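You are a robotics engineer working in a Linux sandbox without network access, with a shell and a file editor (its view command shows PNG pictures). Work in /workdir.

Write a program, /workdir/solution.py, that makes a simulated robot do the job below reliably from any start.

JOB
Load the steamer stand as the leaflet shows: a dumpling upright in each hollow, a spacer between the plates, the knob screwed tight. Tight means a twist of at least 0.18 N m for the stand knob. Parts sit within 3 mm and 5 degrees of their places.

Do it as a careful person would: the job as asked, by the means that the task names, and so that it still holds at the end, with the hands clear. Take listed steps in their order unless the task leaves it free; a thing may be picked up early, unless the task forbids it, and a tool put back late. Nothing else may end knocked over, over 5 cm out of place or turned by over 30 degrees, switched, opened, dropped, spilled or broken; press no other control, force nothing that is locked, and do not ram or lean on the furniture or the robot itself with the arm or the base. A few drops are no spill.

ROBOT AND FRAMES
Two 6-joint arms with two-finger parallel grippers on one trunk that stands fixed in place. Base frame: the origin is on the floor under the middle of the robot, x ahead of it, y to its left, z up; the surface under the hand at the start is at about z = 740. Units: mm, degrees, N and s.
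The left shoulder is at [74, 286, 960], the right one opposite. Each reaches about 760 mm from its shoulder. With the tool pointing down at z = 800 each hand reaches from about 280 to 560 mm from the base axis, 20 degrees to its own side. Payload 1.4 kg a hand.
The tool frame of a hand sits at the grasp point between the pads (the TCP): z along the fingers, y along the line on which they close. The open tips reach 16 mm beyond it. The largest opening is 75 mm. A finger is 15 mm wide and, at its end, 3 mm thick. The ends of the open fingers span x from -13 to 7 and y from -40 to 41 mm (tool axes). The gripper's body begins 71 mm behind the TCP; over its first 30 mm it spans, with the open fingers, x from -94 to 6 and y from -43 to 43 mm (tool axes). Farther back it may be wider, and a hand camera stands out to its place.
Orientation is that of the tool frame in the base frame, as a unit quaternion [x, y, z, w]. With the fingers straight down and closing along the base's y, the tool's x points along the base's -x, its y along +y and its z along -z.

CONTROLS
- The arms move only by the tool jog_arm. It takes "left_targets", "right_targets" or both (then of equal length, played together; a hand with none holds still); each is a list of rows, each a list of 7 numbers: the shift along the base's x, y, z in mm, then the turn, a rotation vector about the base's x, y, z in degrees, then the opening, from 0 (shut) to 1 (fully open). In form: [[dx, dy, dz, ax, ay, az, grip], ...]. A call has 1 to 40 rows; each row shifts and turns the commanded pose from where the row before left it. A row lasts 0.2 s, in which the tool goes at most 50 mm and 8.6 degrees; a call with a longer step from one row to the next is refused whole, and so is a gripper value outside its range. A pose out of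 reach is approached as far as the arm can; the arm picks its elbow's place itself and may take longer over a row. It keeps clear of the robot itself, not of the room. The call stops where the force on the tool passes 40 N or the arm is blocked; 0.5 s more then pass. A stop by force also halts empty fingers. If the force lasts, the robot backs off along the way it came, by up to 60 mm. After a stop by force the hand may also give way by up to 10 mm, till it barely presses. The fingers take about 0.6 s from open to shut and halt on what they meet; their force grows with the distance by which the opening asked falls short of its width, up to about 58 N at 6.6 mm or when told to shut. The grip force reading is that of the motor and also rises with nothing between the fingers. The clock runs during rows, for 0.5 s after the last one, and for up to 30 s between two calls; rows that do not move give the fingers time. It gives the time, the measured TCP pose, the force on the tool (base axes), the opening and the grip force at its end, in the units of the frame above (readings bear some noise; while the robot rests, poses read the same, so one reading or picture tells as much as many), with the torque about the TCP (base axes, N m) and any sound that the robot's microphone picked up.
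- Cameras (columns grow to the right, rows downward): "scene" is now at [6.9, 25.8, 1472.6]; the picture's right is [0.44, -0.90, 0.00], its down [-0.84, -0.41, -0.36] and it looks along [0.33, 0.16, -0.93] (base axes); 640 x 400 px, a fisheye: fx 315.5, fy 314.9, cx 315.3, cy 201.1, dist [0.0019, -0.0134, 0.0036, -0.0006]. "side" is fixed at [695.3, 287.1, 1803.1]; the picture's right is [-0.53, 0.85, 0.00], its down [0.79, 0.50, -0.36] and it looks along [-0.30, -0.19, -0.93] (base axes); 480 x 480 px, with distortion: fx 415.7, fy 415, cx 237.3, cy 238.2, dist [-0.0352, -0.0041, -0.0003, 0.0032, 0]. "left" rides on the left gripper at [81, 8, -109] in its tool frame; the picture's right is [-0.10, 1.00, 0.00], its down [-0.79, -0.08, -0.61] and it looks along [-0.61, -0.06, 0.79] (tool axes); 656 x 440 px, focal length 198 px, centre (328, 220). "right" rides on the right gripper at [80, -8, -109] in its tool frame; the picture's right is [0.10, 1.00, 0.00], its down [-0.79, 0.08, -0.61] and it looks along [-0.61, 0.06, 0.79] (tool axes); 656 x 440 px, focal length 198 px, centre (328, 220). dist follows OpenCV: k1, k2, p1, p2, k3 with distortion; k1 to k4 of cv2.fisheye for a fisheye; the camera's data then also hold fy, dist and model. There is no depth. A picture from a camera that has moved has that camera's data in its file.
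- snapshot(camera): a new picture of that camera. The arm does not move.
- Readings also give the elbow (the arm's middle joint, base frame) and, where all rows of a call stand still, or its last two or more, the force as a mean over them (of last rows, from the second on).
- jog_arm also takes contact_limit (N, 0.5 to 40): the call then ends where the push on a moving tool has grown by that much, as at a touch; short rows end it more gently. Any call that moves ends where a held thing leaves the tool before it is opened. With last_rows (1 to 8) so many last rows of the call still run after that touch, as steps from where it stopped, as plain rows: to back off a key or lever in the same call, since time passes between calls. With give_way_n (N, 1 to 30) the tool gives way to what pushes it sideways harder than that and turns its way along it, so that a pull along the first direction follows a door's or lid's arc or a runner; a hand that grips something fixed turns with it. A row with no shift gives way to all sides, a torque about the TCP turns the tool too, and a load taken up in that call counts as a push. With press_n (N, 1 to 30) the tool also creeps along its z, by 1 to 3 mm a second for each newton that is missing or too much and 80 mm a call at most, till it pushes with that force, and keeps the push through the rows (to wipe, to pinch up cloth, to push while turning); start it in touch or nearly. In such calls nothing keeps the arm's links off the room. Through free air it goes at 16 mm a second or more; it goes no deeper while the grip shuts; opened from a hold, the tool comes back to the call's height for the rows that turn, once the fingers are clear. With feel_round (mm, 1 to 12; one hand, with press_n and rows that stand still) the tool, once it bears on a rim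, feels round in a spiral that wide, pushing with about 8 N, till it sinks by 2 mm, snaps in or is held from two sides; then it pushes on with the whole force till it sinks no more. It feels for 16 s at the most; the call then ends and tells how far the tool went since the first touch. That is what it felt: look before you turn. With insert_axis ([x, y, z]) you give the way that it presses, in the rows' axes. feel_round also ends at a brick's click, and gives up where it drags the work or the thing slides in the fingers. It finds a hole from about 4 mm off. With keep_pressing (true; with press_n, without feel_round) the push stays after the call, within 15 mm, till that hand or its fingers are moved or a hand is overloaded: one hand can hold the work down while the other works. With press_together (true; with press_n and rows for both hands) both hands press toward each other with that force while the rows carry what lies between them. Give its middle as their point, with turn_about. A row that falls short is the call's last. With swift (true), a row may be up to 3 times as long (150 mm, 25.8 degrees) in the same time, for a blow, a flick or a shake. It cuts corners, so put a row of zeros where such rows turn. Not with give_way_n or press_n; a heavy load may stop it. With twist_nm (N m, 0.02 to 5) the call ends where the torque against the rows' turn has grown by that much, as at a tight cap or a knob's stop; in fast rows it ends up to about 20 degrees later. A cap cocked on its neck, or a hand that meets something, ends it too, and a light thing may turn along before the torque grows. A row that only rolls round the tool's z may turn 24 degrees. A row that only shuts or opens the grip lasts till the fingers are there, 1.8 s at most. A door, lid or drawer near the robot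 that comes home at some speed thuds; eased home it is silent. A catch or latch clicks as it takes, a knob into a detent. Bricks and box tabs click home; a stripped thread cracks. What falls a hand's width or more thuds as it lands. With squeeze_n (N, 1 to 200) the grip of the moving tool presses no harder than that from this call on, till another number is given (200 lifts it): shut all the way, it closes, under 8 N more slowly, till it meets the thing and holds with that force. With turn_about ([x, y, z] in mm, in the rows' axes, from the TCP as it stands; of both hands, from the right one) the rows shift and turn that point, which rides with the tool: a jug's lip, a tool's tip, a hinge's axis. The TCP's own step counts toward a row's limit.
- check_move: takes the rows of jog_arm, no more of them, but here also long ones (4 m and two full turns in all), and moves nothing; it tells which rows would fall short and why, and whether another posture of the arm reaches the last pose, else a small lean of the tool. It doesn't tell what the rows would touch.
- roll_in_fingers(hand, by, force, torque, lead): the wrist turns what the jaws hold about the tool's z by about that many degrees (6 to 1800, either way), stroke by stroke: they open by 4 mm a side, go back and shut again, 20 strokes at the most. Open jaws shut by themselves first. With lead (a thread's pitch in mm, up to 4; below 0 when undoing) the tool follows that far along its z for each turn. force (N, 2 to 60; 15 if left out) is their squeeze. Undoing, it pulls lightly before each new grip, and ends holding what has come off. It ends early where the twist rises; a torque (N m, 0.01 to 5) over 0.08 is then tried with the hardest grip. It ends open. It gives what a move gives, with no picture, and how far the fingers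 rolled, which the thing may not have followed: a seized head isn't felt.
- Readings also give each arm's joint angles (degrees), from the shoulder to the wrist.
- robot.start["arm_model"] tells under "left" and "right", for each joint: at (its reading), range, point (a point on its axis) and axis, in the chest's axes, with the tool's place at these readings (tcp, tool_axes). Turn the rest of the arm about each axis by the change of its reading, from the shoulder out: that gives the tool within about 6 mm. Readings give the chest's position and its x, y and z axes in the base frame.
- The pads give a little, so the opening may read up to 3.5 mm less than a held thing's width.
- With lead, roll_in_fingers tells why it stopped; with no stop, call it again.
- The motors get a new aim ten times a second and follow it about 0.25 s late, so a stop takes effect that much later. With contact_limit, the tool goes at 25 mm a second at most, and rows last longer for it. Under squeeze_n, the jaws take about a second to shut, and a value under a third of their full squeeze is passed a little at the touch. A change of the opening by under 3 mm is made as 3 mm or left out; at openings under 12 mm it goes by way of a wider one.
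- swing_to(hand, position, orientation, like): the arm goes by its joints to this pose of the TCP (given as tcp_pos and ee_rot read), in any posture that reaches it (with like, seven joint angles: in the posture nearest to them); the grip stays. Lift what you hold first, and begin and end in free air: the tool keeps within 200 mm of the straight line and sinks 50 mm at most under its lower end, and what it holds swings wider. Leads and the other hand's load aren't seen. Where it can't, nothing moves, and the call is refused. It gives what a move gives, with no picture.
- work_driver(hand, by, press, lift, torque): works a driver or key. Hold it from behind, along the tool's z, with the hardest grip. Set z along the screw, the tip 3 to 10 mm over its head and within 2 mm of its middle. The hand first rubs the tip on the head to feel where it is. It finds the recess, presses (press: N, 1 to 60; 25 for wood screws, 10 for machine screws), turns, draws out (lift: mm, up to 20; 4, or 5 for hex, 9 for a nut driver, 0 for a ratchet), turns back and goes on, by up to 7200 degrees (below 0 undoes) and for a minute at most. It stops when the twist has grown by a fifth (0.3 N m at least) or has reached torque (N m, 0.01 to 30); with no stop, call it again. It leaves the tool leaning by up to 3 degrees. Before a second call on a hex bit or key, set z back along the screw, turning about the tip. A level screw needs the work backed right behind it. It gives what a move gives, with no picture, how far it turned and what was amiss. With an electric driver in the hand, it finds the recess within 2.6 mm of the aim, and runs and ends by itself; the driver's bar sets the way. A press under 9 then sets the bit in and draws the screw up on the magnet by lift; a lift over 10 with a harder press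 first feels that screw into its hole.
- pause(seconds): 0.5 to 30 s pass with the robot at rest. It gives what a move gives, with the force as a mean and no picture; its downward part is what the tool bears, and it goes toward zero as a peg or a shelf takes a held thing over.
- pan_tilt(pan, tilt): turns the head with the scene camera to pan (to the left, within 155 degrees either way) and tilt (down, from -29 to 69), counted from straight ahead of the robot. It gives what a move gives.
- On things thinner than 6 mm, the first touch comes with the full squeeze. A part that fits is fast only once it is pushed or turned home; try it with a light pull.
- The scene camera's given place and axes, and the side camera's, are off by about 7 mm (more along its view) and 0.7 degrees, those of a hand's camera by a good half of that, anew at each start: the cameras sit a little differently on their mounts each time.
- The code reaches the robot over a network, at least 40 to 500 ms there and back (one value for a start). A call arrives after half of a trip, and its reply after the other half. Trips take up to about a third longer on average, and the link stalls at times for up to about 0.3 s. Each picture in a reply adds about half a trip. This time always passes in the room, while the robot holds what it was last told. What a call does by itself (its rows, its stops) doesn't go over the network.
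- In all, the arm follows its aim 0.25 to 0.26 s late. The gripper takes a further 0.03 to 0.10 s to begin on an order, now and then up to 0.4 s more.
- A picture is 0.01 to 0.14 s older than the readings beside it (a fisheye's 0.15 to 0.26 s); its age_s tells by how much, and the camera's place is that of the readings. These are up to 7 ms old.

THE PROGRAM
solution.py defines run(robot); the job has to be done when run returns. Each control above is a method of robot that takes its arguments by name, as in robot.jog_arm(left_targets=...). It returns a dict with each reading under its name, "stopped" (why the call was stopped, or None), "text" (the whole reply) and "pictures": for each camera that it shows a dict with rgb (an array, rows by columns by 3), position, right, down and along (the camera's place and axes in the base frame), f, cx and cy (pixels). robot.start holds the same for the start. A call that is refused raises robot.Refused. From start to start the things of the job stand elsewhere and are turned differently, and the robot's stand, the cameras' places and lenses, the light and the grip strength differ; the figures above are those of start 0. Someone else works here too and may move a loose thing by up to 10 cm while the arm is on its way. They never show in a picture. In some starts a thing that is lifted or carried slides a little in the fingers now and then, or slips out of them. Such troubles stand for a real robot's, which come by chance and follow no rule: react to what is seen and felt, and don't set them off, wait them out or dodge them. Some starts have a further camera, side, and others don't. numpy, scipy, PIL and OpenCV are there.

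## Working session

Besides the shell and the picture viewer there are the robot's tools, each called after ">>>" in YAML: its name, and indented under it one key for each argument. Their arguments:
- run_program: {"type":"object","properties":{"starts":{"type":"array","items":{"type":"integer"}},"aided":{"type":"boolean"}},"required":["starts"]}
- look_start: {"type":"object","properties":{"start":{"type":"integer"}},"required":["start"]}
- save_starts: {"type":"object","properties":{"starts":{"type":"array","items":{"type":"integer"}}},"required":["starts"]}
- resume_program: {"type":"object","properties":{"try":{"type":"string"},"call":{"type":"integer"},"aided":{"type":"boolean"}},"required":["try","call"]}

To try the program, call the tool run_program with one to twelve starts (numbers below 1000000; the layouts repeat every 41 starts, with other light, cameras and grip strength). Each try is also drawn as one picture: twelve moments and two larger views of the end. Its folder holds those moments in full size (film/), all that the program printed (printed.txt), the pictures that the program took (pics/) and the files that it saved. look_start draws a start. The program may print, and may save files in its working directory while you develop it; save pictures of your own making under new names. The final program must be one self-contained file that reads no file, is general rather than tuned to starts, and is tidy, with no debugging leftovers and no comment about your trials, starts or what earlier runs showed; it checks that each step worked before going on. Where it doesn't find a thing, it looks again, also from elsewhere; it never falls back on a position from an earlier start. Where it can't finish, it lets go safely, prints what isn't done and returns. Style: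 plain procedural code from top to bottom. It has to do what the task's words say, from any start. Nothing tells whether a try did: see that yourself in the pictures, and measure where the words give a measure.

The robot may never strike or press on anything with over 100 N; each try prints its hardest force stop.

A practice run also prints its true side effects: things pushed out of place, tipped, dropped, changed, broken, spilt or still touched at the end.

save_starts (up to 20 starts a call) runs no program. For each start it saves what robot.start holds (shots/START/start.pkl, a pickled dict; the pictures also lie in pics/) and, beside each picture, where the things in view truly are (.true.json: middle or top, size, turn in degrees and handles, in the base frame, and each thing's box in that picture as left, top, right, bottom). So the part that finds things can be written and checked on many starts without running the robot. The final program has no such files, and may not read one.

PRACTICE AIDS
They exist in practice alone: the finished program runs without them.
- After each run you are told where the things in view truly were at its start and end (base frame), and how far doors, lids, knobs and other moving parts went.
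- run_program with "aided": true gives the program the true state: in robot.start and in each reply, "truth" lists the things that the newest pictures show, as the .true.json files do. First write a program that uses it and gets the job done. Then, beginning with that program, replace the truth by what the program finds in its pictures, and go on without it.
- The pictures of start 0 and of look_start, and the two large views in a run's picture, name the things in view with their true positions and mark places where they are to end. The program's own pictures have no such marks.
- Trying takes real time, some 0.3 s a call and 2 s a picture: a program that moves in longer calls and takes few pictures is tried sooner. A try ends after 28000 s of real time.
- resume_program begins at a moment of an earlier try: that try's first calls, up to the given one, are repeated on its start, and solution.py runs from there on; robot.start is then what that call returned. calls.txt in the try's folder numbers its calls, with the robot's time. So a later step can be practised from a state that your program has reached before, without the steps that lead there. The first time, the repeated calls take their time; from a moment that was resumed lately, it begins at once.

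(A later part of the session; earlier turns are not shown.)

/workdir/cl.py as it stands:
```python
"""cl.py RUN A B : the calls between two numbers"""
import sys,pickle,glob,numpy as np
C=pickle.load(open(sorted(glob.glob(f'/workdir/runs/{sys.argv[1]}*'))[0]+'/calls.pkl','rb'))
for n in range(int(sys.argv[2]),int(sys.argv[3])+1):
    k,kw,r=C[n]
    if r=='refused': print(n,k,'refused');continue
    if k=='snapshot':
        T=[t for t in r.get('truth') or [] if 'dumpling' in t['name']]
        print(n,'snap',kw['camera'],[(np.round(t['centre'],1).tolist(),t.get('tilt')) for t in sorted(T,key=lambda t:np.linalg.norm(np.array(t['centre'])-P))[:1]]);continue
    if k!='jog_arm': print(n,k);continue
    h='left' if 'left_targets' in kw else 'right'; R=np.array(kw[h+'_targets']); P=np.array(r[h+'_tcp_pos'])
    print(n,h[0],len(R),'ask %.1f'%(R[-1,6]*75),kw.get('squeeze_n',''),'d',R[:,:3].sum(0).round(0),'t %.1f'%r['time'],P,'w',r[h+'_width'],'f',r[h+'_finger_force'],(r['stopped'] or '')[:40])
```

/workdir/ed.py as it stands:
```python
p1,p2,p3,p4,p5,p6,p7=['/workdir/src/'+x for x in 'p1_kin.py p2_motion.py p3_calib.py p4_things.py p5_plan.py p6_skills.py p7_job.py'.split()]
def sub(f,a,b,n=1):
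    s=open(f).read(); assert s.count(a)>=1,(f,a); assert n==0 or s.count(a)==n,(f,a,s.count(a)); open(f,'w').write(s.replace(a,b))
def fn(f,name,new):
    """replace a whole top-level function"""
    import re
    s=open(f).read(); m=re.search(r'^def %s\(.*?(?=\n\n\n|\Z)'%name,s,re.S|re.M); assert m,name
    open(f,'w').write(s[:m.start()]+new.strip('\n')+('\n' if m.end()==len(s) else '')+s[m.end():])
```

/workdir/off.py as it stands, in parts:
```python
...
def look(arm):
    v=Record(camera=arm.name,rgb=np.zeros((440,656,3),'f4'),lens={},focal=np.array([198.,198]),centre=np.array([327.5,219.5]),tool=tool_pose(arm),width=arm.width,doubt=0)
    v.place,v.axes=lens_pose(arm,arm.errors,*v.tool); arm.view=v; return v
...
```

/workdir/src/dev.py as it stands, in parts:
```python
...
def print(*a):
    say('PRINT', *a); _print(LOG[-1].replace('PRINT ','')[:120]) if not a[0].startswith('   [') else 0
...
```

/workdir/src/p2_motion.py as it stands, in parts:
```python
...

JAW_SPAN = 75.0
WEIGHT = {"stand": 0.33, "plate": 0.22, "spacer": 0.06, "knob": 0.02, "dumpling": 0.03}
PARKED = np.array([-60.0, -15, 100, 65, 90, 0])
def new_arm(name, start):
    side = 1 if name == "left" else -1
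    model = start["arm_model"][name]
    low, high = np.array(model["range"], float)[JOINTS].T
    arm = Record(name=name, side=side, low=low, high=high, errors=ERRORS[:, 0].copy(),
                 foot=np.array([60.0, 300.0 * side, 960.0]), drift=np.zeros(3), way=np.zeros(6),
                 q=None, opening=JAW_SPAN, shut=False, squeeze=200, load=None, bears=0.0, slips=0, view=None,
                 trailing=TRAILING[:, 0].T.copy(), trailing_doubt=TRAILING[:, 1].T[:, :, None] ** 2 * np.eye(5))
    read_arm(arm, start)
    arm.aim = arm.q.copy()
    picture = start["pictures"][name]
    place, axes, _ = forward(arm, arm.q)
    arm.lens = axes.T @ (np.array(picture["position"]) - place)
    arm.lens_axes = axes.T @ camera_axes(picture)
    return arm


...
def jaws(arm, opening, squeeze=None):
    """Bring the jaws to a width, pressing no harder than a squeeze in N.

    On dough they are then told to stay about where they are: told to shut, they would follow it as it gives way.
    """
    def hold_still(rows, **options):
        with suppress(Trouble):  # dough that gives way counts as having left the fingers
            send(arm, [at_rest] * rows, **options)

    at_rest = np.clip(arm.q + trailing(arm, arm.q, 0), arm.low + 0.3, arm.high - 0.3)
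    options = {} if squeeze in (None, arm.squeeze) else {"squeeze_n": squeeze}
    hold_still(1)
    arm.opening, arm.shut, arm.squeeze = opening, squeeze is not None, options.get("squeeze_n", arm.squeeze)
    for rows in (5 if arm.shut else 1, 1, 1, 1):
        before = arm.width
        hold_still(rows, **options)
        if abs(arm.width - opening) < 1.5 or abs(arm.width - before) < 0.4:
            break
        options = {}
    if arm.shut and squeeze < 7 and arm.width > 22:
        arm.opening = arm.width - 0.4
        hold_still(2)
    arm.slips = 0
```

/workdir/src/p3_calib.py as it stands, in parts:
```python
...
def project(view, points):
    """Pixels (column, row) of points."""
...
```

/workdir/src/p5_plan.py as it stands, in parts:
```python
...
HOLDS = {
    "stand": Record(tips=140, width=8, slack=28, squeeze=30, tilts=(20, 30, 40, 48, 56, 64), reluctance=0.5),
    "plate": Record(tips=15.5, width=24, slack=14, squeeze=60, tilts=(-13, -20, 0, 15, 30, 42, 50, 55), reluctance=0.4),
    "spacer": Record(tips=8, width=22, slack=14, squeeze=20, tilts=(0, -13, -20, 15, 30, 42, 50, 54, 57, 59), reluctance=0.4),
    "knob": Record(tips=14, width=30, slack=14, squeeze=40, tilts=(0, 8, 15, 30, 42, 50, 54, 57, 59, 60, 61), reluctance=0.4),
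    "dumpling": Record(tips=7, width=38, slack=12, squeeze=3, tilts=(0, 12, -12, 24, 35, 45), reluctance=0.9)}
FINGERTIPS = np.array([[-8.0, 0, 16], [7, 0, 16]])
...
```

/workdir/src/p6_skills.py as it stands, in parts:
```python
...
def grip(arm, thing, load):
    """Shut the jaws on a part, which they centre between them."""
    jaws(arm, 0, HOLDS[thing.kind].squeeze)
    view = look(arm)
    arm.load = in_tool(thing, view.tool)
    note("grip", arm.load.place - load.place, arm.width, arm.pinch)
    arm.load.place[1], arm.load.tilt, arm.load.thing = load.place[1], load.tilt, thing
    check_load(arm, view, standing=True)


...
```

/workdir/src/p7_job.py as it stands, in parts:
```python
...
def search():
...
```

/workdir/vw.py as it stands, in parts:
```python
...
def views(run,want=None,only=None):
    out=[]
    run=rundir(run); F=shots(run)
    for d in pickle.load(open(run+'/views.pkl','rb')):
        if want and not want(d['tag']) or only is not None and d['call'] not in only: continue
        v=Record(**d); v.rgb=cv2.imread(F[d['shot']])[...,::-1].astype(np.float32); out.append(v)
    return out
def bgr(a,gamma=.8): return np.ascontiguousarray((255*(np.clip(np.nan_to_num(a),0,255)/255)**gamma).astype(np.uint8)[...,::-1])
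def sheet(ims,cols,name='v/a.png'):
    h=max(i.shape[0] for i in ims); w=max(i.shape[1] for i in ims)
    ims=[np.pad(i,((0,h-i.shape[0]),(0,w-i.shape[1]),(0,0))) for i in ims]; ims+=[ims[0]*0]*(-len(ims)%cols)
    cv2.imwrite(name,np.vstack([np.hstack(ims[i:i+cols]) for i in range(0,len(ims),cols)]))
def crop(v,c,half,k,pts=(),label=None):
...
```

```bash
cd /workdir; cat > /tmp/e.py <<'EOF'
from ed import *
sub(p5,'width=38, slack=12, squeeze=3,','width=38, slack=12, squeeze=3.4,')
sub(p2,'arm.opening, arm.shut, arm.squeeze = opening, squeeze is not None, options.get("squeeze_n", arm.squeeze)','arm.opening, arm.shut, arm.squeeze = opening, opening == 0, options.get("squeeze_n", arm.squeeze)')
sub(p6,'''    jaws(arm, 0, HOLDS[thing.kind].squeeze)
    view = look(arm)
''','''    if thing.kind == "dumpling":  # from just beside the dough, the jaws meet it most gently
        jaws(arm, HOLDS["dumpling"].width + 0.4, FULL_SQUEEZE)
    jaws(arm, 0, HOLDS[thing.kind].squeeze)
    view = look(arm)
''')
sub(p2,'JAW_SPAN = 75.0\n','JAW_SPAN, FULL_SQUEEZE = 75.0, 200\n')
sub(p2,'squeeze=200, load','squeeze=FULL_SQUEEZE, load')
EOF
PYTHONPATH=. python3 /tmp/e.py; sed -n 372,410p runs/048_start82/log.txt | cut -c1-200; echo; sed -n 160,232p runs/048_start83/log.txt | cut -c1-200
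```

```text
[515 970s] outline 0.66 0.30
[515 970s] in hand knob False [-6.92  4.16] [0. 0. 0.] 29.8 34.6 T none
[515 970s] entered 0.6 [0. 0. 0.] [-1.84 -0.72 10.43  0.21 -0.18 -0.37] [-0.4  1.4  9.8]
[517 974s] down [ 0.32 -0.94 -1.32] [1.3 1.5 0.1]
[519 976s] outline 0.73 0.24
[519 976s] in hand knob False [-8.53  5.23] [0. 0. 0.] 29.8 34.3 T none
[519 976s] entered 0.5 [-2.12  0.6   0.  ] [-0.36  0.14 10.47  0.75 -0.66  0.28] [0.8 0.4 4.4]
[521 980s] down [-0.28 -0.34 -0.52] [1.6 1.1 0.8]
[523 982s] outline 0.59 0.33
[523 982s] in hand knob False [-2.87  2.62] [0. 0. 0.] 29.8 34.8 T none
[523 982s] entered 2.0 [ 2.12 -0.6   0.  ] [ 0.14  0.21  8.98  0.76 -0.54 -0.23] [-0.5  1.8  3.2]
[525 986s] down [-0.07 -1.13 -0.56] [0.9 1.3 0.2]
[527 990s] down [ 0.18  0.72 -0.79] [1.7 2.1 0.3]
[529 992s] outline 0.62 0.32
[529 992s] in hand knob False [-4.04  2.85] [0. 0. 0.] 29.8 34.7 T none
[529 992s] entered 0.6 [-0.6  -2.12  0.  ] [ 0.12  0.11 10.42  0.64 -0.44 -0.3 ] [1.1 1.7 7.2]
[531 996s] down [-1.13 -1.2  -1.8 ] [1.1 1.6 0.7]
[533 999s] down [0.76 0.93 0.67] [1.1 1.6 1.8]
[535 1001s] outline 0.62 0.32
[535 1001s] in hand knob False [-5.03  3.59] [0. 0. 0.] 29.8 34.9 T none
[535 1001s] entered 1.8 [0.6  2.12 0.  ] [-0.61 -1.31  9.21  0.39 -0.26  0.06] [1.4 0.5 4.4]
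[535 1001s] PRINT Trying again: the knob keeps missing the rod.
[535 1001s] == stack 18
[538 1005s] outline 0.66 0.38
[538 1005s] in hand knob False [-8.06  2.81] [0. 0. 0.] 29.8 34.9 T none
[538 1005s] stack [-0.03  0.13 -0.3 ] -0.0 18 doubt 1.28 T [ 1.2 -3.5  0.3] tilt 0
[540 1007s] outline 0.63 0.38
[540 1007s] in hand knob False [-7.3   1.82] [0. 0. 0.] 29.8 35.3 T none
[542 1010s] down [-1.55 -1.17 -1.1 ] [ 1.8  1.6 -0.1]
[544 1014s] down [1.29 0.22 0.91] [2.9 1.2 1. ]
[546 1017s] down [ 0.41  0.3  -0.38] [1.1 2.  1. ]
[548 1019s] outline 0.59 0.31
[548 1019s] in hand knob False [-3.78  2.9 ] [0. 0. 0.] 29.8 34.4 T none
[548 1019s] entered 0.8 [0. 0. 0.] [-0.61 -1.7  10.23  0.48 -0.34 -0.33] [1.5 0.7 6.1]
[550 1024s] down [-0.01 -1.1  -0.34] [1.8 1.9 0. ]
[552 1026s] outline 0.73 0.24
[552 1026s] in hand knob False [-7.38  5.38] [0. 0. 0.] 29.8 34.7 T none
[552 1026s] entered 0.7 [-2.12  0.6   0.  ] [-0.85  1.2  10.29  0.75 -0.46  0.08] [1.3 1.7 4.2]
[554 1030s] down [ 0.18 -0.09 -0.38] [1.5 1.6 0.3]

[239 512s] stack [-0.1  -0.06 -0.29] -0.0 23 doubt 0.23 T [ 1.1 -0.3  0.3] tilt 0
[241 516s] outline 0.53 0.48
[241 516s] in hand spacer False [-14.15  -0.75] [0. 0. 0.] 23.8 19.7 T [ 0.9 -0.6 -1.8] tilt 90
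[243 520s] down [-0.73  0.68 -1.42] [ 0.9 -0.3 -0.1]
[245 522s] outline 0.53 0.45
[245 522s] in hand spacer False [-16.08  -1.3 ] [0. 0. 0.] 23.8 19.0 T [ 0.7 -0.2 -1.6] tilt 89
[245 522s] entered 0.4 [0. 0. 0.] [ 0.44 -3.67 10.54 -1.49  0.04 -0.08] [1.1 3.6 8.7]
[247 526s] down [-0.09  1.03  0.2 ] [ 0.2 -0.5  0.5]
[249 528s] outline 0.53 0.45
[249 528s] in hand spacer False [-16.31  -1.19] [0. 0. 0.] 23.8 18.7 T [ 0.9 -0.4 -1.5] tilt 90
[249 528s] entered 0.5 [0.75 2.07 0.  ] [ 0.64 -0.49 10.34 -1.63  0.95  0.42] [0.9 1.4 7.8]
[251 533s] down [-0.5   0.23 -1.02] [-0.3  0.4 -0.2]
[253 535s] outline 0.53 0.45
[253 535s] in hand spacer False [-15.6   -1.35] [0. 0. 0.] 23.8 19.0 T [ 0.9 -0.7 -1.5] tilt 90
[253 535s] entered 0.5 [-0.75 -2.07  0.  ] [ 0.02 -3.22 10.47 -1.08  0.03 -0.17] [0.8 2.1 8.7]
[255 539s] down [-0.67  0.19 -1.24] [ 0.2 -0.2  1.1]
[257 542s] outline 0.53 0.45
[257 542s] in hand spacer False [-15.19  -1.17] [0. 0. 0.] 23.8 20.2 T [ 1.  -0.8 -1.5] tilt 90
[257 542s] entered 0.5 [-2.07  0.75  0.  ] [ 0.19 -1.94 10.47 -1.08  0.11  0.33] [0.7 2.4 7.9]
[259 546s] down [ 0.04 -0.81  0.28] [-0.4  1.3  0.4]
[261 548s] outline 0.53 0.45
[261 548s] in hand spacer False [-15.1  -0.9] [0. 0. 0.] 23.8 19.3 T [ 0.3 -1.  -1.6] tilt 90
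[261 548s] entered 0.4 [ 2.07 -0.75  0.  ] [-0.26 -1.39 10.52 -0.8   0.01 -0.19] [0.5 2.6 7.5]
[261 548s] PRINT Trying again: the spacer keeps missing the rod.
[261 548s] == stack 6
[264 554s] outline 0.54 0.42
[264 554s] in hand spacer False [-7.55 -0.82] [0. 0. 0.] 23.8 18.8 T [ 0.6 -0.7 -1.6] tilt 90
[264 554s] stack [ 0.05 -0.68 -0.36] 0.2 22 doubt 0.22 T [1.1 0.4 0.4] tilt 0
[266 557s] outline 0.53 0.50
[266 557s] in hand spacer False [-14.01  -0.72] [0. 0. 0.] 23.8 19.4 T [ 0.6 -0.7 -1.2] tilt 90
[268 562s] down [ 0.06  1.05 -0.97] [ 0.7 -0.9 -0.4]
[270 564s] outline 0.53 0.48
[270 564s] in hand spacer False [-16.49  -1.1 ] [0. 0. 0.] 23.8 19.4 T [ 0.4 -1.1 -1.6] tilt 90
[270 564s] entered 0.4 [0. 0. 0.] [-0.18 -0.93 10.42 -2.04  0.93  0.44] [-0.3  1.2  6.5]
[272 568s] down [-0.79  0.07 -0.81] [ 0.2  1.  -0.2]
[274 570s] outline 0.53 0.50
[274 570s] in hand spacer False [-14.54  -0.86] [0. 0. 0.] 23.8 18.7 T [ 0.6 -0.2 -1.5] tilt 90
[274 570s] entered 0.5 [0.75 2.07 0.  ] [-0.3  -2.29 10.42 -0.62  0.    0.1 ] [0.9 3.2 9.3]
[276 575s] down [-0.95  0.24 -0.08] [-0.9  0.1  0.2]
[278 577s] outline 0.53 0.45
[278 577s] in hand spacer False [-15.56  -1.55] [0. 0. 0.] 23.8 19.4 T [ 1.  -0.6 -1.6] tilt 90
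[278 577s] entered 0.4 [-0.75 -2.07  0.  ] [ 0.87 -3.65 10.48 -1.27  0.08 -0.1 ] [1.4 2.  9.4]
[280 581s] down [ 0.15 -0.31 -1.35] [-0.6 -0.4  0.2]
[282 584s] outline 0.53 0.43
[282 584s] in hand spacer False [-15.45  -1.07] [0. 0. 0.] 23.8 19.4 T [ 0.6 -0.8 -1.5] tilt 90
[282 584s] entered 0.6 [-2.07  0.75  0.  ] [-0.41 -2.25 10.38 -0.99  0.31  0.14] [0.9 2.  8.9]
[284 588s] down [-0.34 -0.12  0.68] [-0.3  1.4  0.8]
[286 590s] outline 0.51 0.49
[286 590s] in hand spacer False [-15.17  -1.18] [0. 0. 0.] 23.8 18.8 T [ 0.6 -0.9 -1.4] tilt 90
[286 590s] entered 0.6 [ 2.07 -0.75  0.  ] [-0.54 -1.71 10.36 -0.97  0.48  0.12] [0.3 2.2 8. ]
[286 590s] PRINT Trying again: the spacer keeps missing the rod.
[286 590s] == stack 6
[289 600s] outline 0.53 0.55
[289 600s] in hand spacer True [-13.17  -0.28] [0. 0. 0.] 23.8 18.7 T [ 0.2  0.4 -1.8] tilt 90
[291 604s] touch [-0.27  0.75 -2.15  0.08  0.16 -0.01] [ 0.  -0.3 -0.7]
[295 609s] identify spacer ['0.21 90 72', '-0.06 90 59', '-0.09 90 84'] -0.06
[295 609s] spot spacer True (array([344.66, 197.52, 751.  ]), array([ -5.34, -10.48,  11.  ]), 90) 1.00 0.57 0.00 doubt 0.09 T [ 1.6  0.1 -1. ] tilt 90
[295 609s] UPRIGHT spacer [344.66 197.52 751.  ] 90 72 -> [ 350.   -400.    765.77] right pick 52 -20.0 35 -40 left 15 -100.0 cost 10.0 13.4
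[300 630s] spot spacer True (array([344.14, 197.31, 751.  ]), array([-0.52, -0.21,  0.  ]), 90) 1.00 0.78 0.00 doubt 0.32 T [ 2.2  0.3 -1. ] tilt 90
[302 635s] down [-1.21  0.35 -0.15] [-1.3 -2.1  1. ]
[306 640s] grip [0.26 1.19 0.22] 19.6 18.0
[306 640s] outline 0.44 1.00
[306 640s] in hand spacer True [ 2.19 -0.6 ] [0. 0. 0.] 19.6 18.0 T [ 3.2  3.  -1. ] tilt 90
[308 642s] outline 0.42 1.00
[308 642s] in hand spacer True [0.23 0.4 ] [0. 0. 0.] 19.6 17.8 T [ 0.8  1.4 -1. ] tilt 90
[311 654s] outline 0.42 1.00
[311 654s] in hand spacer True [0.87 0.5 ] [0. 0. 0.] 19.6 18.0 T [ 1.4  0.3 -1. ] tilt 15
[313 659s] touch [ 0.23 -0.33  0.76  0.08 -0.04 -0.09] [-0.2 -0.4  1.7]
[317 664s] identify spacer ['0.26 0 0', '-0.06 90 132', '-0.07 90 0', '-0.08 90 119'] 0.26
[317 664s] spot spacer True (array([ 350.6 , -405.26,  740.  ]), array([ 0.87, -1.89,  0.  ]), 0) 0.94 1.00 0.00 doubt 0.18 T [-0.6 -0.7  0. ] tilt 0
[317 664s] FETCH spacer [544.3  176.54 740.  ] left tilt -20 pick -110 cost 12.3
[323 682s] spot spacer True (array([543.56, 175.93, 740.  ]), array([-0.74, -0.61,  0.  ]), 0) 1.00 0.90 0.00 doubt 0.10 T [1.4 0.1 0. ] tilt 0
[325 687s] down [-0.07  1.09 -0.58] [-2.3  1.4  1. ]
```

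```bash
cd /workdir; sed -n 355,371p runs/048_start82/log.txt | cut -c1-200; echo ...; sed -n 411,432p runs/048_start82/log.txt | cut -c1-200; echo; sed -n 143,160p runs/048_start83/log.txt | cut -c1-200; grep -n "found spacer" runs/048_start83/log.txt; cat vw.py | head -30
```

```text
[489 928s] touch [ 0.48  0.74 -0.98 -0.04 -0.09  0.26] [ 0.2 -0.7  0.9]
[493 933s] spot knob True (array([ 558.99, -255.27,  740.  ]), array([0.99, 0.73, 0.  ]), 0) 1.00 0.99 0.00 doubt 0.16 T none
[493 933s] FETCH knob [ 558.99 -255.27  740.  ] right tilt 15 pick 10 cost 10.1
[497 938s] spot knob True (array([ 559.14, -255.15,  740.  ]), array([0.15, 0.12, 0.  ]), 0) 1.00 0.97 0.00 doubt 0.15 T none
[499 942s] down [-0.65 -0.99 -1.85] [-2.1  0.5 -0.1]
[503 946s] grip [ 1.83 -1.15  1.6 ] 29.8 34.9
[503 946s] outline 0.55 0.97
[503 946s] in hand knob True [-0.07 -0.42] [0. 0. 0.] 29.8 34.9 T none
[505 949s] outline 0.54 1.00
[505 949s] in hand knob True [0.71 0.44] [0. 0. 0.] 29.8 34.7 T none
[507 958s] outline 0.61 0.33
[507 958s] in hand knob False [-3.82  2.68] [0. 0. 0.] 29.8 34.6 T none
[507 958s] stack [-0.05  0.1  -1.05] 0.1 18 doubt 1.20 T [ 1.2 -3.4  1. ] tilt 0
[509 960s] outline 0.65 0.37
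[509 960s] in hand knob False [-6.53  2.61] [0. 0. 0.] 29.8 34.7 T none
[511 964s] down [-0.93 -1.49 -0.7 ] [1.5 2.6 0.9]
[513 968s] down [ 0.38  0.11 -0.71] [1.4 0.7 0.3]
...
[556 1032s] outline 0.59 0.33
[556 1032s] in hand knob False [-3.18  2.31] [0. 0. 0.] 29.8 35.3 T none
[556 1032s] entered 0.0 [ 2.12 -0.6   0.  ] [-1.32 -1.67 10.99  0.51 -0.45  0.08] [0.6 1.4 2.8]
[558 1036s] down [-0.21 -0.76 -1.32] [ 2.3  1.4 -0.2]
[560 1038s] outline 0.61 0.30
[560 1038s] in hand knob False [-4.64  2.21] [0. 0. 0.] 29.8 34.7 T none
[560 1038s] entered 2.0 [-0.6  -2.12  0.  ] [-1.33  0.37  9.01  0.15 -0.09  0.1 ] [ 0.5 -0.5  8.2]
[562 1042s] down [ 0.22 -0.31 -1.09] [1.1 2.1 0.6]
[564 1045s] outline 0.54 0.34
[564 1045s] in hand knob False [-0.11  1.79] [0. 0. 0.] 29.8 34.6 T none
[564 1045s] entered 7.2 [0.6  2.12 0.  ] [ 0.64 -1.25  3.81  0.01 -0.13 -0.05] [1.2 0.5 2.5]
[565 1049s] turn 80 [-0.61 -1.1   6.6 ] [1.  1.3 6. ] [-0.12  0.15  0.07]
[566 1053s] turn 160 [-0.38  1.16  6.43] [-0.4 -1.5  5.4] [0.05 0.08 0.03]
[567 1056s] turn 219 [0.54 0.89 5.91] [-0.5 -1.2  3.5] [0.01 0.12 0.05]
[574 1069s] stack [-0.3   0.05 -0.86] -0.0 20 doubt 0.53 T [ 1.5 -3.4  0.9] tilt 0
[579 1076s] grip [0.02 0.2  1.65] 30.1 34.2
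[579 1076s] outline 0.54 0.37
[579 1076s] in hand knob False [-2.2   1.25] [0. 0. 0.] 30.1 34.2 T none
[580 1080s] turn 299 [1.22 1.91 5.85] [1.3 1.4 6.5] [-0.06  0.12  0.07]
[581 1084s] turn 379 [1.51 0.12 5.28] [-0.4 -0.3  5.4] [-0.17  0.15  0.07]
[582 1088s] turn 439 [ 0.08 -0.75  5.03] [ 0.6 -2.8  4.1] [0.11 0.05 0.04]
[589 1101s] stack [-0.23 -0.21 -0.59] -0.0 20 doubt 0.76 T [ 1.7 -3.2  0.6] tilt 0

[216 467s] stack [-0.08  0.06 -0.24] -0.0 14 doubt 0.22 T [ 1.1 -0.3  0.2] tilt 0
[218 472s] down [-1.41 -0.48 -0.81] [-1.4 -2.7  0.2]
[220 476s] down [ 0.7   0.42 -0.24] [-1.8 -2.  -0.5]
[224 480s] stack [ 0.04  0.03 -0.27] -0.0 13 doubt 0.20 T [ 1.  -0.4  0.3] tilt 0
[224 480s] spot dumpling True (array([398.22,  67.6 , 765.  ]), array([-1.53, -0.71,  0.  ]), 0) 1.00 0.23 0.79 doubt 0.20 T [ 0.8 -0.6  0. ] tilt 0
[224 480s] NESTED [-1.53 -0.71  0.  ] T [ 0.8 -0.6  0. ] tilt 0
[224 480s] == stack 6
[224 480s] FETCH spacer [495.42  64.41 740.  ] left tilt -20 pick 70 cost 12.3
[229 497s] spot spacer True (array([495.21,  64.14, 740.  ]), array([-0.22, -0.27,  0.  ]), 0) 1.00 0.99 0.00 doubt 0.13 T [ 0.8 -0.1  0. ] tilt 0
[231 502s] down [-0.7  -0.35 -0.46] [-2.3  1.5 -0.1]
[235 506s] grip [0.68 0.94 0.68] 23.8 18.8
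[235 506s] outline 0.53 0.43
[235 506s] in hand spacer False [-4.22 -0.28] [0. 0. 0.] 23.8 18.8 T [ 0.9 -0.8 -2. ] tilt 90
[237 509s] outline 0.53 0.50
[237 509s] in hand spacer False [-12.88  -0.34] [0. 0. 0.] 23.8 19.5 T [ 0.8 -0.7 -1.7] tilt 90
[239 512s] outline 0.53 0.48
[239 512s] in hand spacer False [-13.76  -0.67] [0. 0. 0.] 23.8 18.9 T [ 0.4 -0.5 -1. ] tilt 90
[239 512s] stack [-0.1  -0.06 -0.29] -0.0 23 doubt 0.23 T [ 1.1 -0.3  0.3] tilt 0
5:[43 113s] found spacer [ 684.58 -155.14  740.  ] 0.0 T [ 0.4 -0.9  0. ] tilt 0
6:[43 113s] found spacer [715.21  39.57 740.  ] 0.0 T [-1.2 -0.6  0. ] tilt 0
import pickle,glob,cv2,numpy as np,sys
exec(''.join(open(f).read() for f in sorted(glob.glob('/workdir/src/p*.py'))))
np.set_printoptions(precision=2,suppress=True,linewidth=170)
W.arms={'left':Record(side=1,foot=np.array([60,300,960.])),'right':Record(side=-1,foot=np.array([60,-300,960.]))}; W.tray=None
def rundir(run): return sorted(glob.glob(f'/workdir/runs/{run}*'))[0]
def shots(run):
    num=lambda f:int(f.split('/')[-1].split('_')[0]); F=sorted(glob.glob(run+'/pics/*.png'),key=num)
    n=sum(len(r.get('pictures') or {}) for k,_,r in pickle.load(open(run+'/calls.pkl','rb'))[1:] if r!='refused')
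    return F[len(F)-n:]
def calls(run): return pickle.load(open(rundir(run)+'/calls.pkl','rb'))
def views(run,want=None,only=None):
    out=[]
    run=rundir(run); F=shots(run)
    for d in pickle.load(open(run+'/views.pkl','rb')):
        if want and not want(d['tag']) or only is not None and d['call'] not in only: continue
        v=Record(**d); v.rgb=cv2.imread(F[d['shot']])[...,::-1].astype(np.float32); out.append(v)
    return out
def bgr(a,gamma=.8): return np.ascontiguousarray((255*(np.clip(np.nan_to_num(a),0,255)/255)**gamma).astype(np.uint8)[...,::-1])
def sheet(ims,cols,name='v/a.png'):
    h=max(i.shape[0] for i in ims); w=max(i.shape[1] for i in ims)
    ims=[np.pad(i,((0,h-i.shape[0]),(0,w-i.shape[1]),(0,0))) for i in ims]; ims+=[ims[0]*0]*(-len(ims)%cols)
    cv2.imwrite(name,np.vstack([np.hstack(ims[i:i+cols]) for i in range(0,len(ims),cols)]))
def crop(v,c,half,k,pts=(),label=None):
    c=np.round(c); t=(np.arange(2*half*k)+.5)/k-half
    s=-1 if v.camera!='scene' else 1
    px=np.dstack(np.meshgrid(c[0]+s*t,c[1]+s*t)).astype('f4')
    im=bgr(cv2.remap(v.rgb,px[...,0],px[...,1],cv2.INTER_CUBIC))
    for n,P in enumerate(pts):
        for p in np.reshape(P,(-1,2)):
            if np.isfinite(p).all(): cv2.circle(im,tuple(np.clip(np.round((s*(p-c)+half)*k-.5),-99,9999).astype(int).tolist()),1,[(0,255,0),(255,128,0),(0,255,255),(255,0,255)][n%4],-1)
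```

```bash
cd /workdir; cat > /tmp/a.py <<'EOF'
exec(open('/workdir/vw.py').read())
V=views('048_start83',only=[229,235,237])+views('048_start82',only=[505,507,515])
ims=[]
for v in V:
    c=project(v,v.tool[0][None])[0]
    ims.append(crop(v,c,60,3))
sheet(ims,3)
EOF
python3 /tmp/a.py 2>&1 | tail -3; python3 cl.py 048_start83 229 236 | cut -c1-220
```

```text
Traceback (most recent call last):
  File "/workdir/cl.py", line 9, in <module>
    print(n,'snap',kw['camera'],[(np.round(t['centre'],1).tolist(),t.get('tilt')) for t in sorted(T,key=lambda t:np.linalg.norm(np.array(t['centre'])-P))[:1]]);continue
                                                                                           ~~~~~~^^^^^^^^^^^^^^^^^^^^^^^^^^^^^^^^^^^^^^^^^^^^^^^^^^^^^^^^
  File "/workdir/cl.py", line 9, in <lambda>
    print(n,'snap',kw['camera'],[(np.round(t['centre'],1).tolist(),t.get('tilt')) for t in sorted(T,key=lambda t:np.linalg.norm(np.array(t['centre'])-P))[:1]]);continue
                                                                                                                                                      ^
NameError: name 'P' is not defined
```

View /workdir/v/a.png

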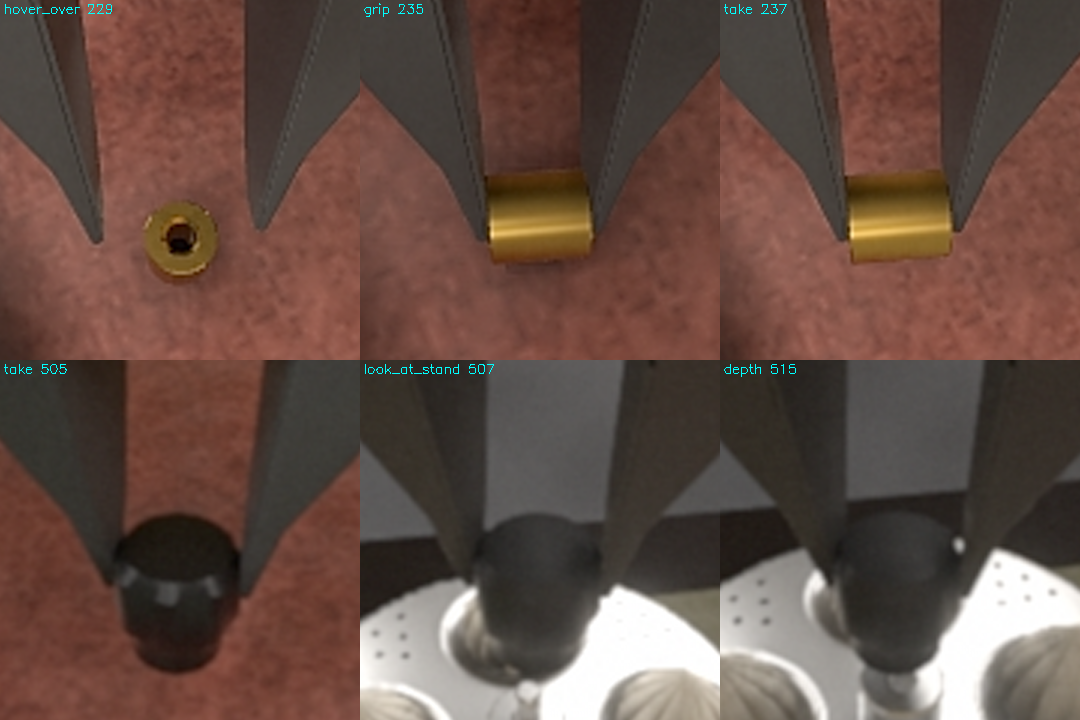

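```bash
cd /workdir; python3 - <<'EOF'
import glob,re,numpy as np
R=[];E={}
for f in sorted(glob.glob('runs/04[0-8]_*/log.txt')):
    L=open(f).read().split('\n'); cur=None;mode=None; n=0
    for i,l in enumerate(L):
        m=re.search(r'\] (FETCH|SHIFT|UPRIGHT) (\w+).*?(tilt -?\d+|pick)',l)
        if m: mode,cur,t=m.groups()
        m=re.search(r'\] grip \[(.*?)\] (\S+) (\S+)',l)
        if m and cur=='spacer' and mode!='UPRIGHT': R.append((float(m[2]),'True' in L[i+2],t,f[5:17]))
        m=re.search(r'\] entered (\S+)',l)
        if m:
            n+=1
            if float(m[1])>3.5: E.setdefault(cur,[]).append(n); n=0
w=np.array([r[0] for r in R]); print(len(w),np.percentile(w,[0,1,10,50,90,99,100])); print([r for r in R if not r[1] or r[0]>22.6])
for k,v in E.items(): print(k,np.bincount(v))
EOF
sed -n 186,200p runs/048_start86/log.txt | cut -c1-220; echo; sed -n 40,64p runs/048_start88/log.txt | cut -c1-200
```

```text
173 [ 0.    19.544 19.8   20.6   21.1   21.328 23.8  ]
[(20.8, False, 'tilt 42', '040_start9/l'), (0.0, False, 'tilt 59', '046_start106'), (23.8, False, 'tilt -20', '048_start83/')]
plate [  0 110   1   1]
spacer [  0 113   8   0   0   0   0   0   0   0   0   1]
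knob [ 0 27  0  0  0  2  0  0  0  0  1]
[264 502s] down [ 1.72 -0.43  0.86] [0.2 0.3 0.3]
[266 505s] down [-2.28 -0.07 -1.61] [-0.2  0.2  0. ]
[268 508s] down [ 0.35  0.86 -0.21] [ 0.1 -0.1  1.1]
[272 512s] stack [-0.11 -0.25 -0.11] 0.1 21 doubt 0.98 T [ 0.8 -0.8  0.1] tilt 0
[272 512s] spot dumpling True (array([343.1 , 282.48, 817.  ]), array([-1.19, -2.1 ,  0.  ]), 0) 1.00 0.19 0.74 doubt 0.98 T [ 0.9 -0.5  0. ] tilt 0
[272 512s] NESTED [-1.19 -2.1   0.  ] T [ 0.9 -0.5  0. ] tilt 0
[272 512s] == stack 10
[272 512s] FETCH dumpling [220.05  63.51 744.  ] left tilt -0 pick -90 cost 12.8
[277 528s] spot dumpling True (array([218.97,  63.48, 744.  ]), array([-1.08, -0.03,  0.  ]), 0) 1.00 0.93 0.67 doubt 0.65 T [1.  0.5 0. ] tilt 0
[278 529s] PRINT    [278] left hand out of reach, approached as far as the arm can: row 1 (row 1: the arm would meet the robot's body; short by 9.0 mm and 1.0 degrees)
[279 530s] PRINT Trying again: the left arm has come to the end of its reach.
[279 530s] == stack 10
[280 532s] FETCH dumpling [213.33  -3.99 744.  ] left tilt -12 pick -30 cost 13.3
[284 540s] spot dumpling True (array([212.72,  -4.12, 744.  ]), array([-0.61, -0.13,  0.  ]), 0) 1.00 1.00 0.69 doubt 0.42 T [0.3 0.1 0. ] tilt 0
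[286 544s] down [-1.38 -1.38 -0.15] [-0.4  2.   0.9]

[75 181s] spot plate True (array([361.14, 227.94, 740.  ]), array([ 0.02, -0.12,  0.  ]), 0) 0.81 1.00 18.00 doubt 0.14 T [2.9 4.1 0. ] tilt 0
[77 186s] down [ 0.16 -1.43 -0.9 ] [-2.6 -0.2  0.5]
[81 190s] grip [-0.19 -1.07  1.17] 21.8 50.6
[81 190s] holes 18
[81 190s] in hand plate True [0.   0.06] [-0.05 -0.08  2.64] 21.8 50.6 T [ 3.  4. -0.] tilt 0
[83 193s] holes 18
[83 193s] in hand plate True [-0.01 -0.02] [ 0.01  0.01 -0.  ] 21.8 51.2 T [2.8 4.6 0.7] tilt 0
[85 200s] holes 18
[85 200s] in hand plate True [-0.02  0.01] [-0.14  0.07  0.03] 21.8 50.6 T [3.5 3.4 1. ] tilt 1
[85 200s] stand [0. 0. 0.] 0.86 0.13 doubt 0.99 T [ 0.7  4.5 73. ] tilt 0
[87 203s] holes 18
[87 203s] in hand plate True [0.12 0.03] [ 0.27 -0.01  0.03] 21.8 51.1 T [3.  4.3 1.7] tilt 0
[87 203s] stand [5.31 3.69 0.  ] 0.54 0.16 doubt 0.67 T [-4.6  0.8 73. ] tilt 0
[89 205s] holes 18
[89 205s] in hand plate True [-0.08 -0.21] [-0.16 -0.05 -0.  ] 21.8 50.8 T [2.9 4.4 1.4] tilt 0
[89 205s] stand [2.61 0.97 0.  ] 0.54 0.35 doubt 0.53 T [-1.9  3.5 73. ] tilt 0
[91 209s] holes 18
[91 209s] in hand plate True [-0.05 -0.11] [-0.04  0.08  0.03] 21.8 51.1 T [2.8 4.1 0.8] tilt 15
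[91 209s] stand [0. 0. 0.] 0.39 0.61 doubt 0.52 T [ 0.7  4.5 73. ] tilt 0
[91 209s] PRINT Trying again: the stand is not where it was.
[91 209s] == stack 1
[93 211s] found the stand [-2.14 -1.41  0.  ] left
[95 218s] holes 18
[95 218s] in hand plate True [-0.1  -0.04] [0.   0.08 0.01] 21.8 50.9 T [2.5 3.8 0.7] tilt 0
[97 223s] touch [ 0.94 -0.36 -0.26  0.07 -0.03  0.08] [-1.2  0.4 -0.1]
```

```bash
cd /workdir; sed -n 64,128p runs/048_start88/log.txt | grep -v "holes\|down" | cut -c1-170; cat > /tmp/a.py <<'EOF'
exec(open('/workdir/vw.py').read())
V=views('048_start88',only=[85,87,89,91])
sheet([cv2.resize(bgr(v.rgb[::-1,::-1]),None,fx=.85,fy=.85) for v in V],2)
EOF
python3 /tmp/a.py 2>&1 | tail -3
```

```text
[97 223s] touch [ 0.94 -0.36 -0.26  0.07 -0.03  0.08] [-1.2  0.4 -0.1]
[101 228s] spot plate True (array([351.38, 238.82, 740.  ]), array([ 1.38, -1.18,  0.  ]), 0) 0.80 1.00 20.00 doubt 0.12 T [2.6 4.2 0. ] tilt 0
[101 228s] == stack 1
[101 228s] FETCH plate [351.38 238.82 740.  ] left tilt -20 pick -7 cost 11.1
[105 234s] spot plate True (array([351.38, 238.84, 740.  ]), array([0.  , 0.02, 0.  ]), 0) 0.80 1.00 18.00 doubt 0.12 T [2.6 4.2 0. ] tilt 0
[111 243s] grip [ 0.18 -0.83  0.28] 21.6 51.0
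[111 243s] in hand plate True [ 0.02 -0.18] [ 0.   -0.01  3.14] 21.6 51.0 T [3.5 4.3 0. ] tilt 0
[113 246s] in hand plate True [-0.01 -0.01] [-0.02  0.01  0.  ] 21.6 51.1 T [3.1 4.5 1.1] tilt 0
[115 253s] in hand plate True [ 0.01 -0.01] [-0.06  0.04  0.01] 21.6 51.0 T [3.1 2.8 1.7] tilt 0
[115 253s] stand [6.91 2.27 0.  ] 0.81 0.17 doubt 0.75 T [-4.1  3.7 73. ] tilt 0
[117 256s] in hand plate True [0.05 0.06] [ 0.21 -0.08  0.04] 21.6 51.5 T [3.4 5.3 2. ] tilt 0
[117 256s] stand [5.29 1.96 0.  ] 0.51 0.22 doubt 0.56 T [-2.5  4.  73. ] tilt 0
[119 259s] in hand plate True [-0.05 -0.05] [-0.15  0.04 -0.01] 21.6 50.9 T [2.8 3.9 1.3] tilt 0
[119 259s] stand [4.08 2.57 0.  ] 0.53 0.48 doubt 0.38 T [-1.2  3.3 73. ] tilt 0
[121 262s] in hand plate True [-0.01  0.02] [-0.04  0.    0.01] 21.6 50.8 T [2.7 3.  1.7] tilt 15
[121 262s] stand [4.5  0.33 0.  ] 0.46 0.24 doubt 0.64 T [-1.7  5.6 73. ] tilt 0
[121 262s] PRINT Trying again: the stand is not where it was.
[121 262s] == stack 1
[127 273s] found the stand [0.2  1.84 0.  ] scene
[129 279s] in hand plate True [0.08 0.03] [-0.07 -0.02  0.01] 21.6 51.0 T [2.4 4.2 0.4] tilt 0
[131 284s] touch [-0.63  0.43 -0.95  0.25  0.21 -0.01] [ 0.3 -0.5  1.1]
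[135 289s] spot plate True (array([349.1 , 240.16, 740.  ]), array([-0.9 ,  0.16,  0.  ]), 0) 0.80 1.00 21.00 doubt 0.12 T [2.9 3.8 0. ] tilt 0
[135 289s] == stack 1
[135 289s] FETCH plate [349.1  240.16 740.  ] left tilt -20 pick -7 cost 11.1
[139 294s] spot plate True (array([349.16, 240.25, 740.  ]), array([0.05, 0.09, 0.  ]), 0) 0.80 1.00 18.00 doubt 0.12 T [2.8 3.7 0. ] tilt 0
[145 304s] grip [ 0.41 -0.06  1.97] 21.6 51.1
[145 304s] in hand plate True [-0.51 -0.23] [-0.02 -0.06  3.03] 21.6 51.1 T [ 2.8  4.7 -0. ] tilt 0
[147 307s] in hand plate True [0.   0.01] [0.01 0.01 0.  ] 21.6 51.7 T [2.7 4.2 1.1] tilt 0
[149 314s] in hand plate True [-0.03  0.  ] [-0.05 -0.03  0.01] 21.6 50.6 T [3.1 3.9 1.7] tilt 0
[149 314s] stand [5.98 0.14 0.  ] 0.80 0.14 doubt 0.64 T [-3.3  3.9 73. ] tilt 0
[151 317s] in hand plate True [ 0.09 -0.04] [-0.05  0.02  0.01] 21.6 51.0 T [2.9 3.  1.5] tilt 0
[151 317s] stand [5.52 1.9  0.  ] 0.55 0.25 doubt 0.47 T [-2.9  2.2 73. ] tilt 0
[153 320s] in hand plate True [0.01 0.03] [0.08 0.02 0.01] 21.6 50.9 T [2.5 3.5 1. ] tilt 1
[153 320s] stand [4.33 1.53 0.  ] 0.49 0.49 doubt 0.60 T [-1.7  2.6 73. ] tilt 0
[155 324s] in hand plate True [-0.04 -0.06] [-0.07  0.16  0.07] 21.6 51.3 T [1.5 4.1 1.4] tilt 15
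[155 324s] stand [0. 0. 0.] 0.50 0.55 doubt 0.41 T [ 2.6  4.1 73. ] tilt 0
[155 324s] PRINT Trying again: the stand is not where it was.
[155 324s] == stack 1
[157 327s] found the stand [1.42 1.49 0.  ] left
[159 334s] in hand plate True [-4.    0.08] [-0.28 -0.49  0.64] 21.6 51.3 T [ 3.5  4.9 -3. ] tilt 0
[161 339s] touch [-1.13  0.26 -0.59  0.03  0.25  0.11] [-0.7  0.9  0.3]
[165 344s] spot plate True (array([348.35, 239.05, 740.  ]), array([-1.65, -0.95,  0.  ]), 0) 0.80 1.00 21.00 doubt 0.12 T [2.7 3.9 0. ] tilt 0
[165 344s] == stack 1
[165 344s] FETCH plate [348.35 239.05 740.  ] left tilt -20 pick -7 cost 11.1
[169 349s] spot plate True (array([348.44, 239.4 , 740.  ]), array([0.1 , 0.34, 0.  ]), 0) 0.80 1.00 18.00 doubt 0.11 T [2.6 3.6 0. ] tilt 0
[175 358s] grip [-0.15  0.13  1.55] 21.8 51.5
[175 358s] in hand plate True [ 0.04 -0.21] [-0.07 -0.15  1.64] 21.8 51.5 T [2.6 3.7 0. ] tilt 0
```

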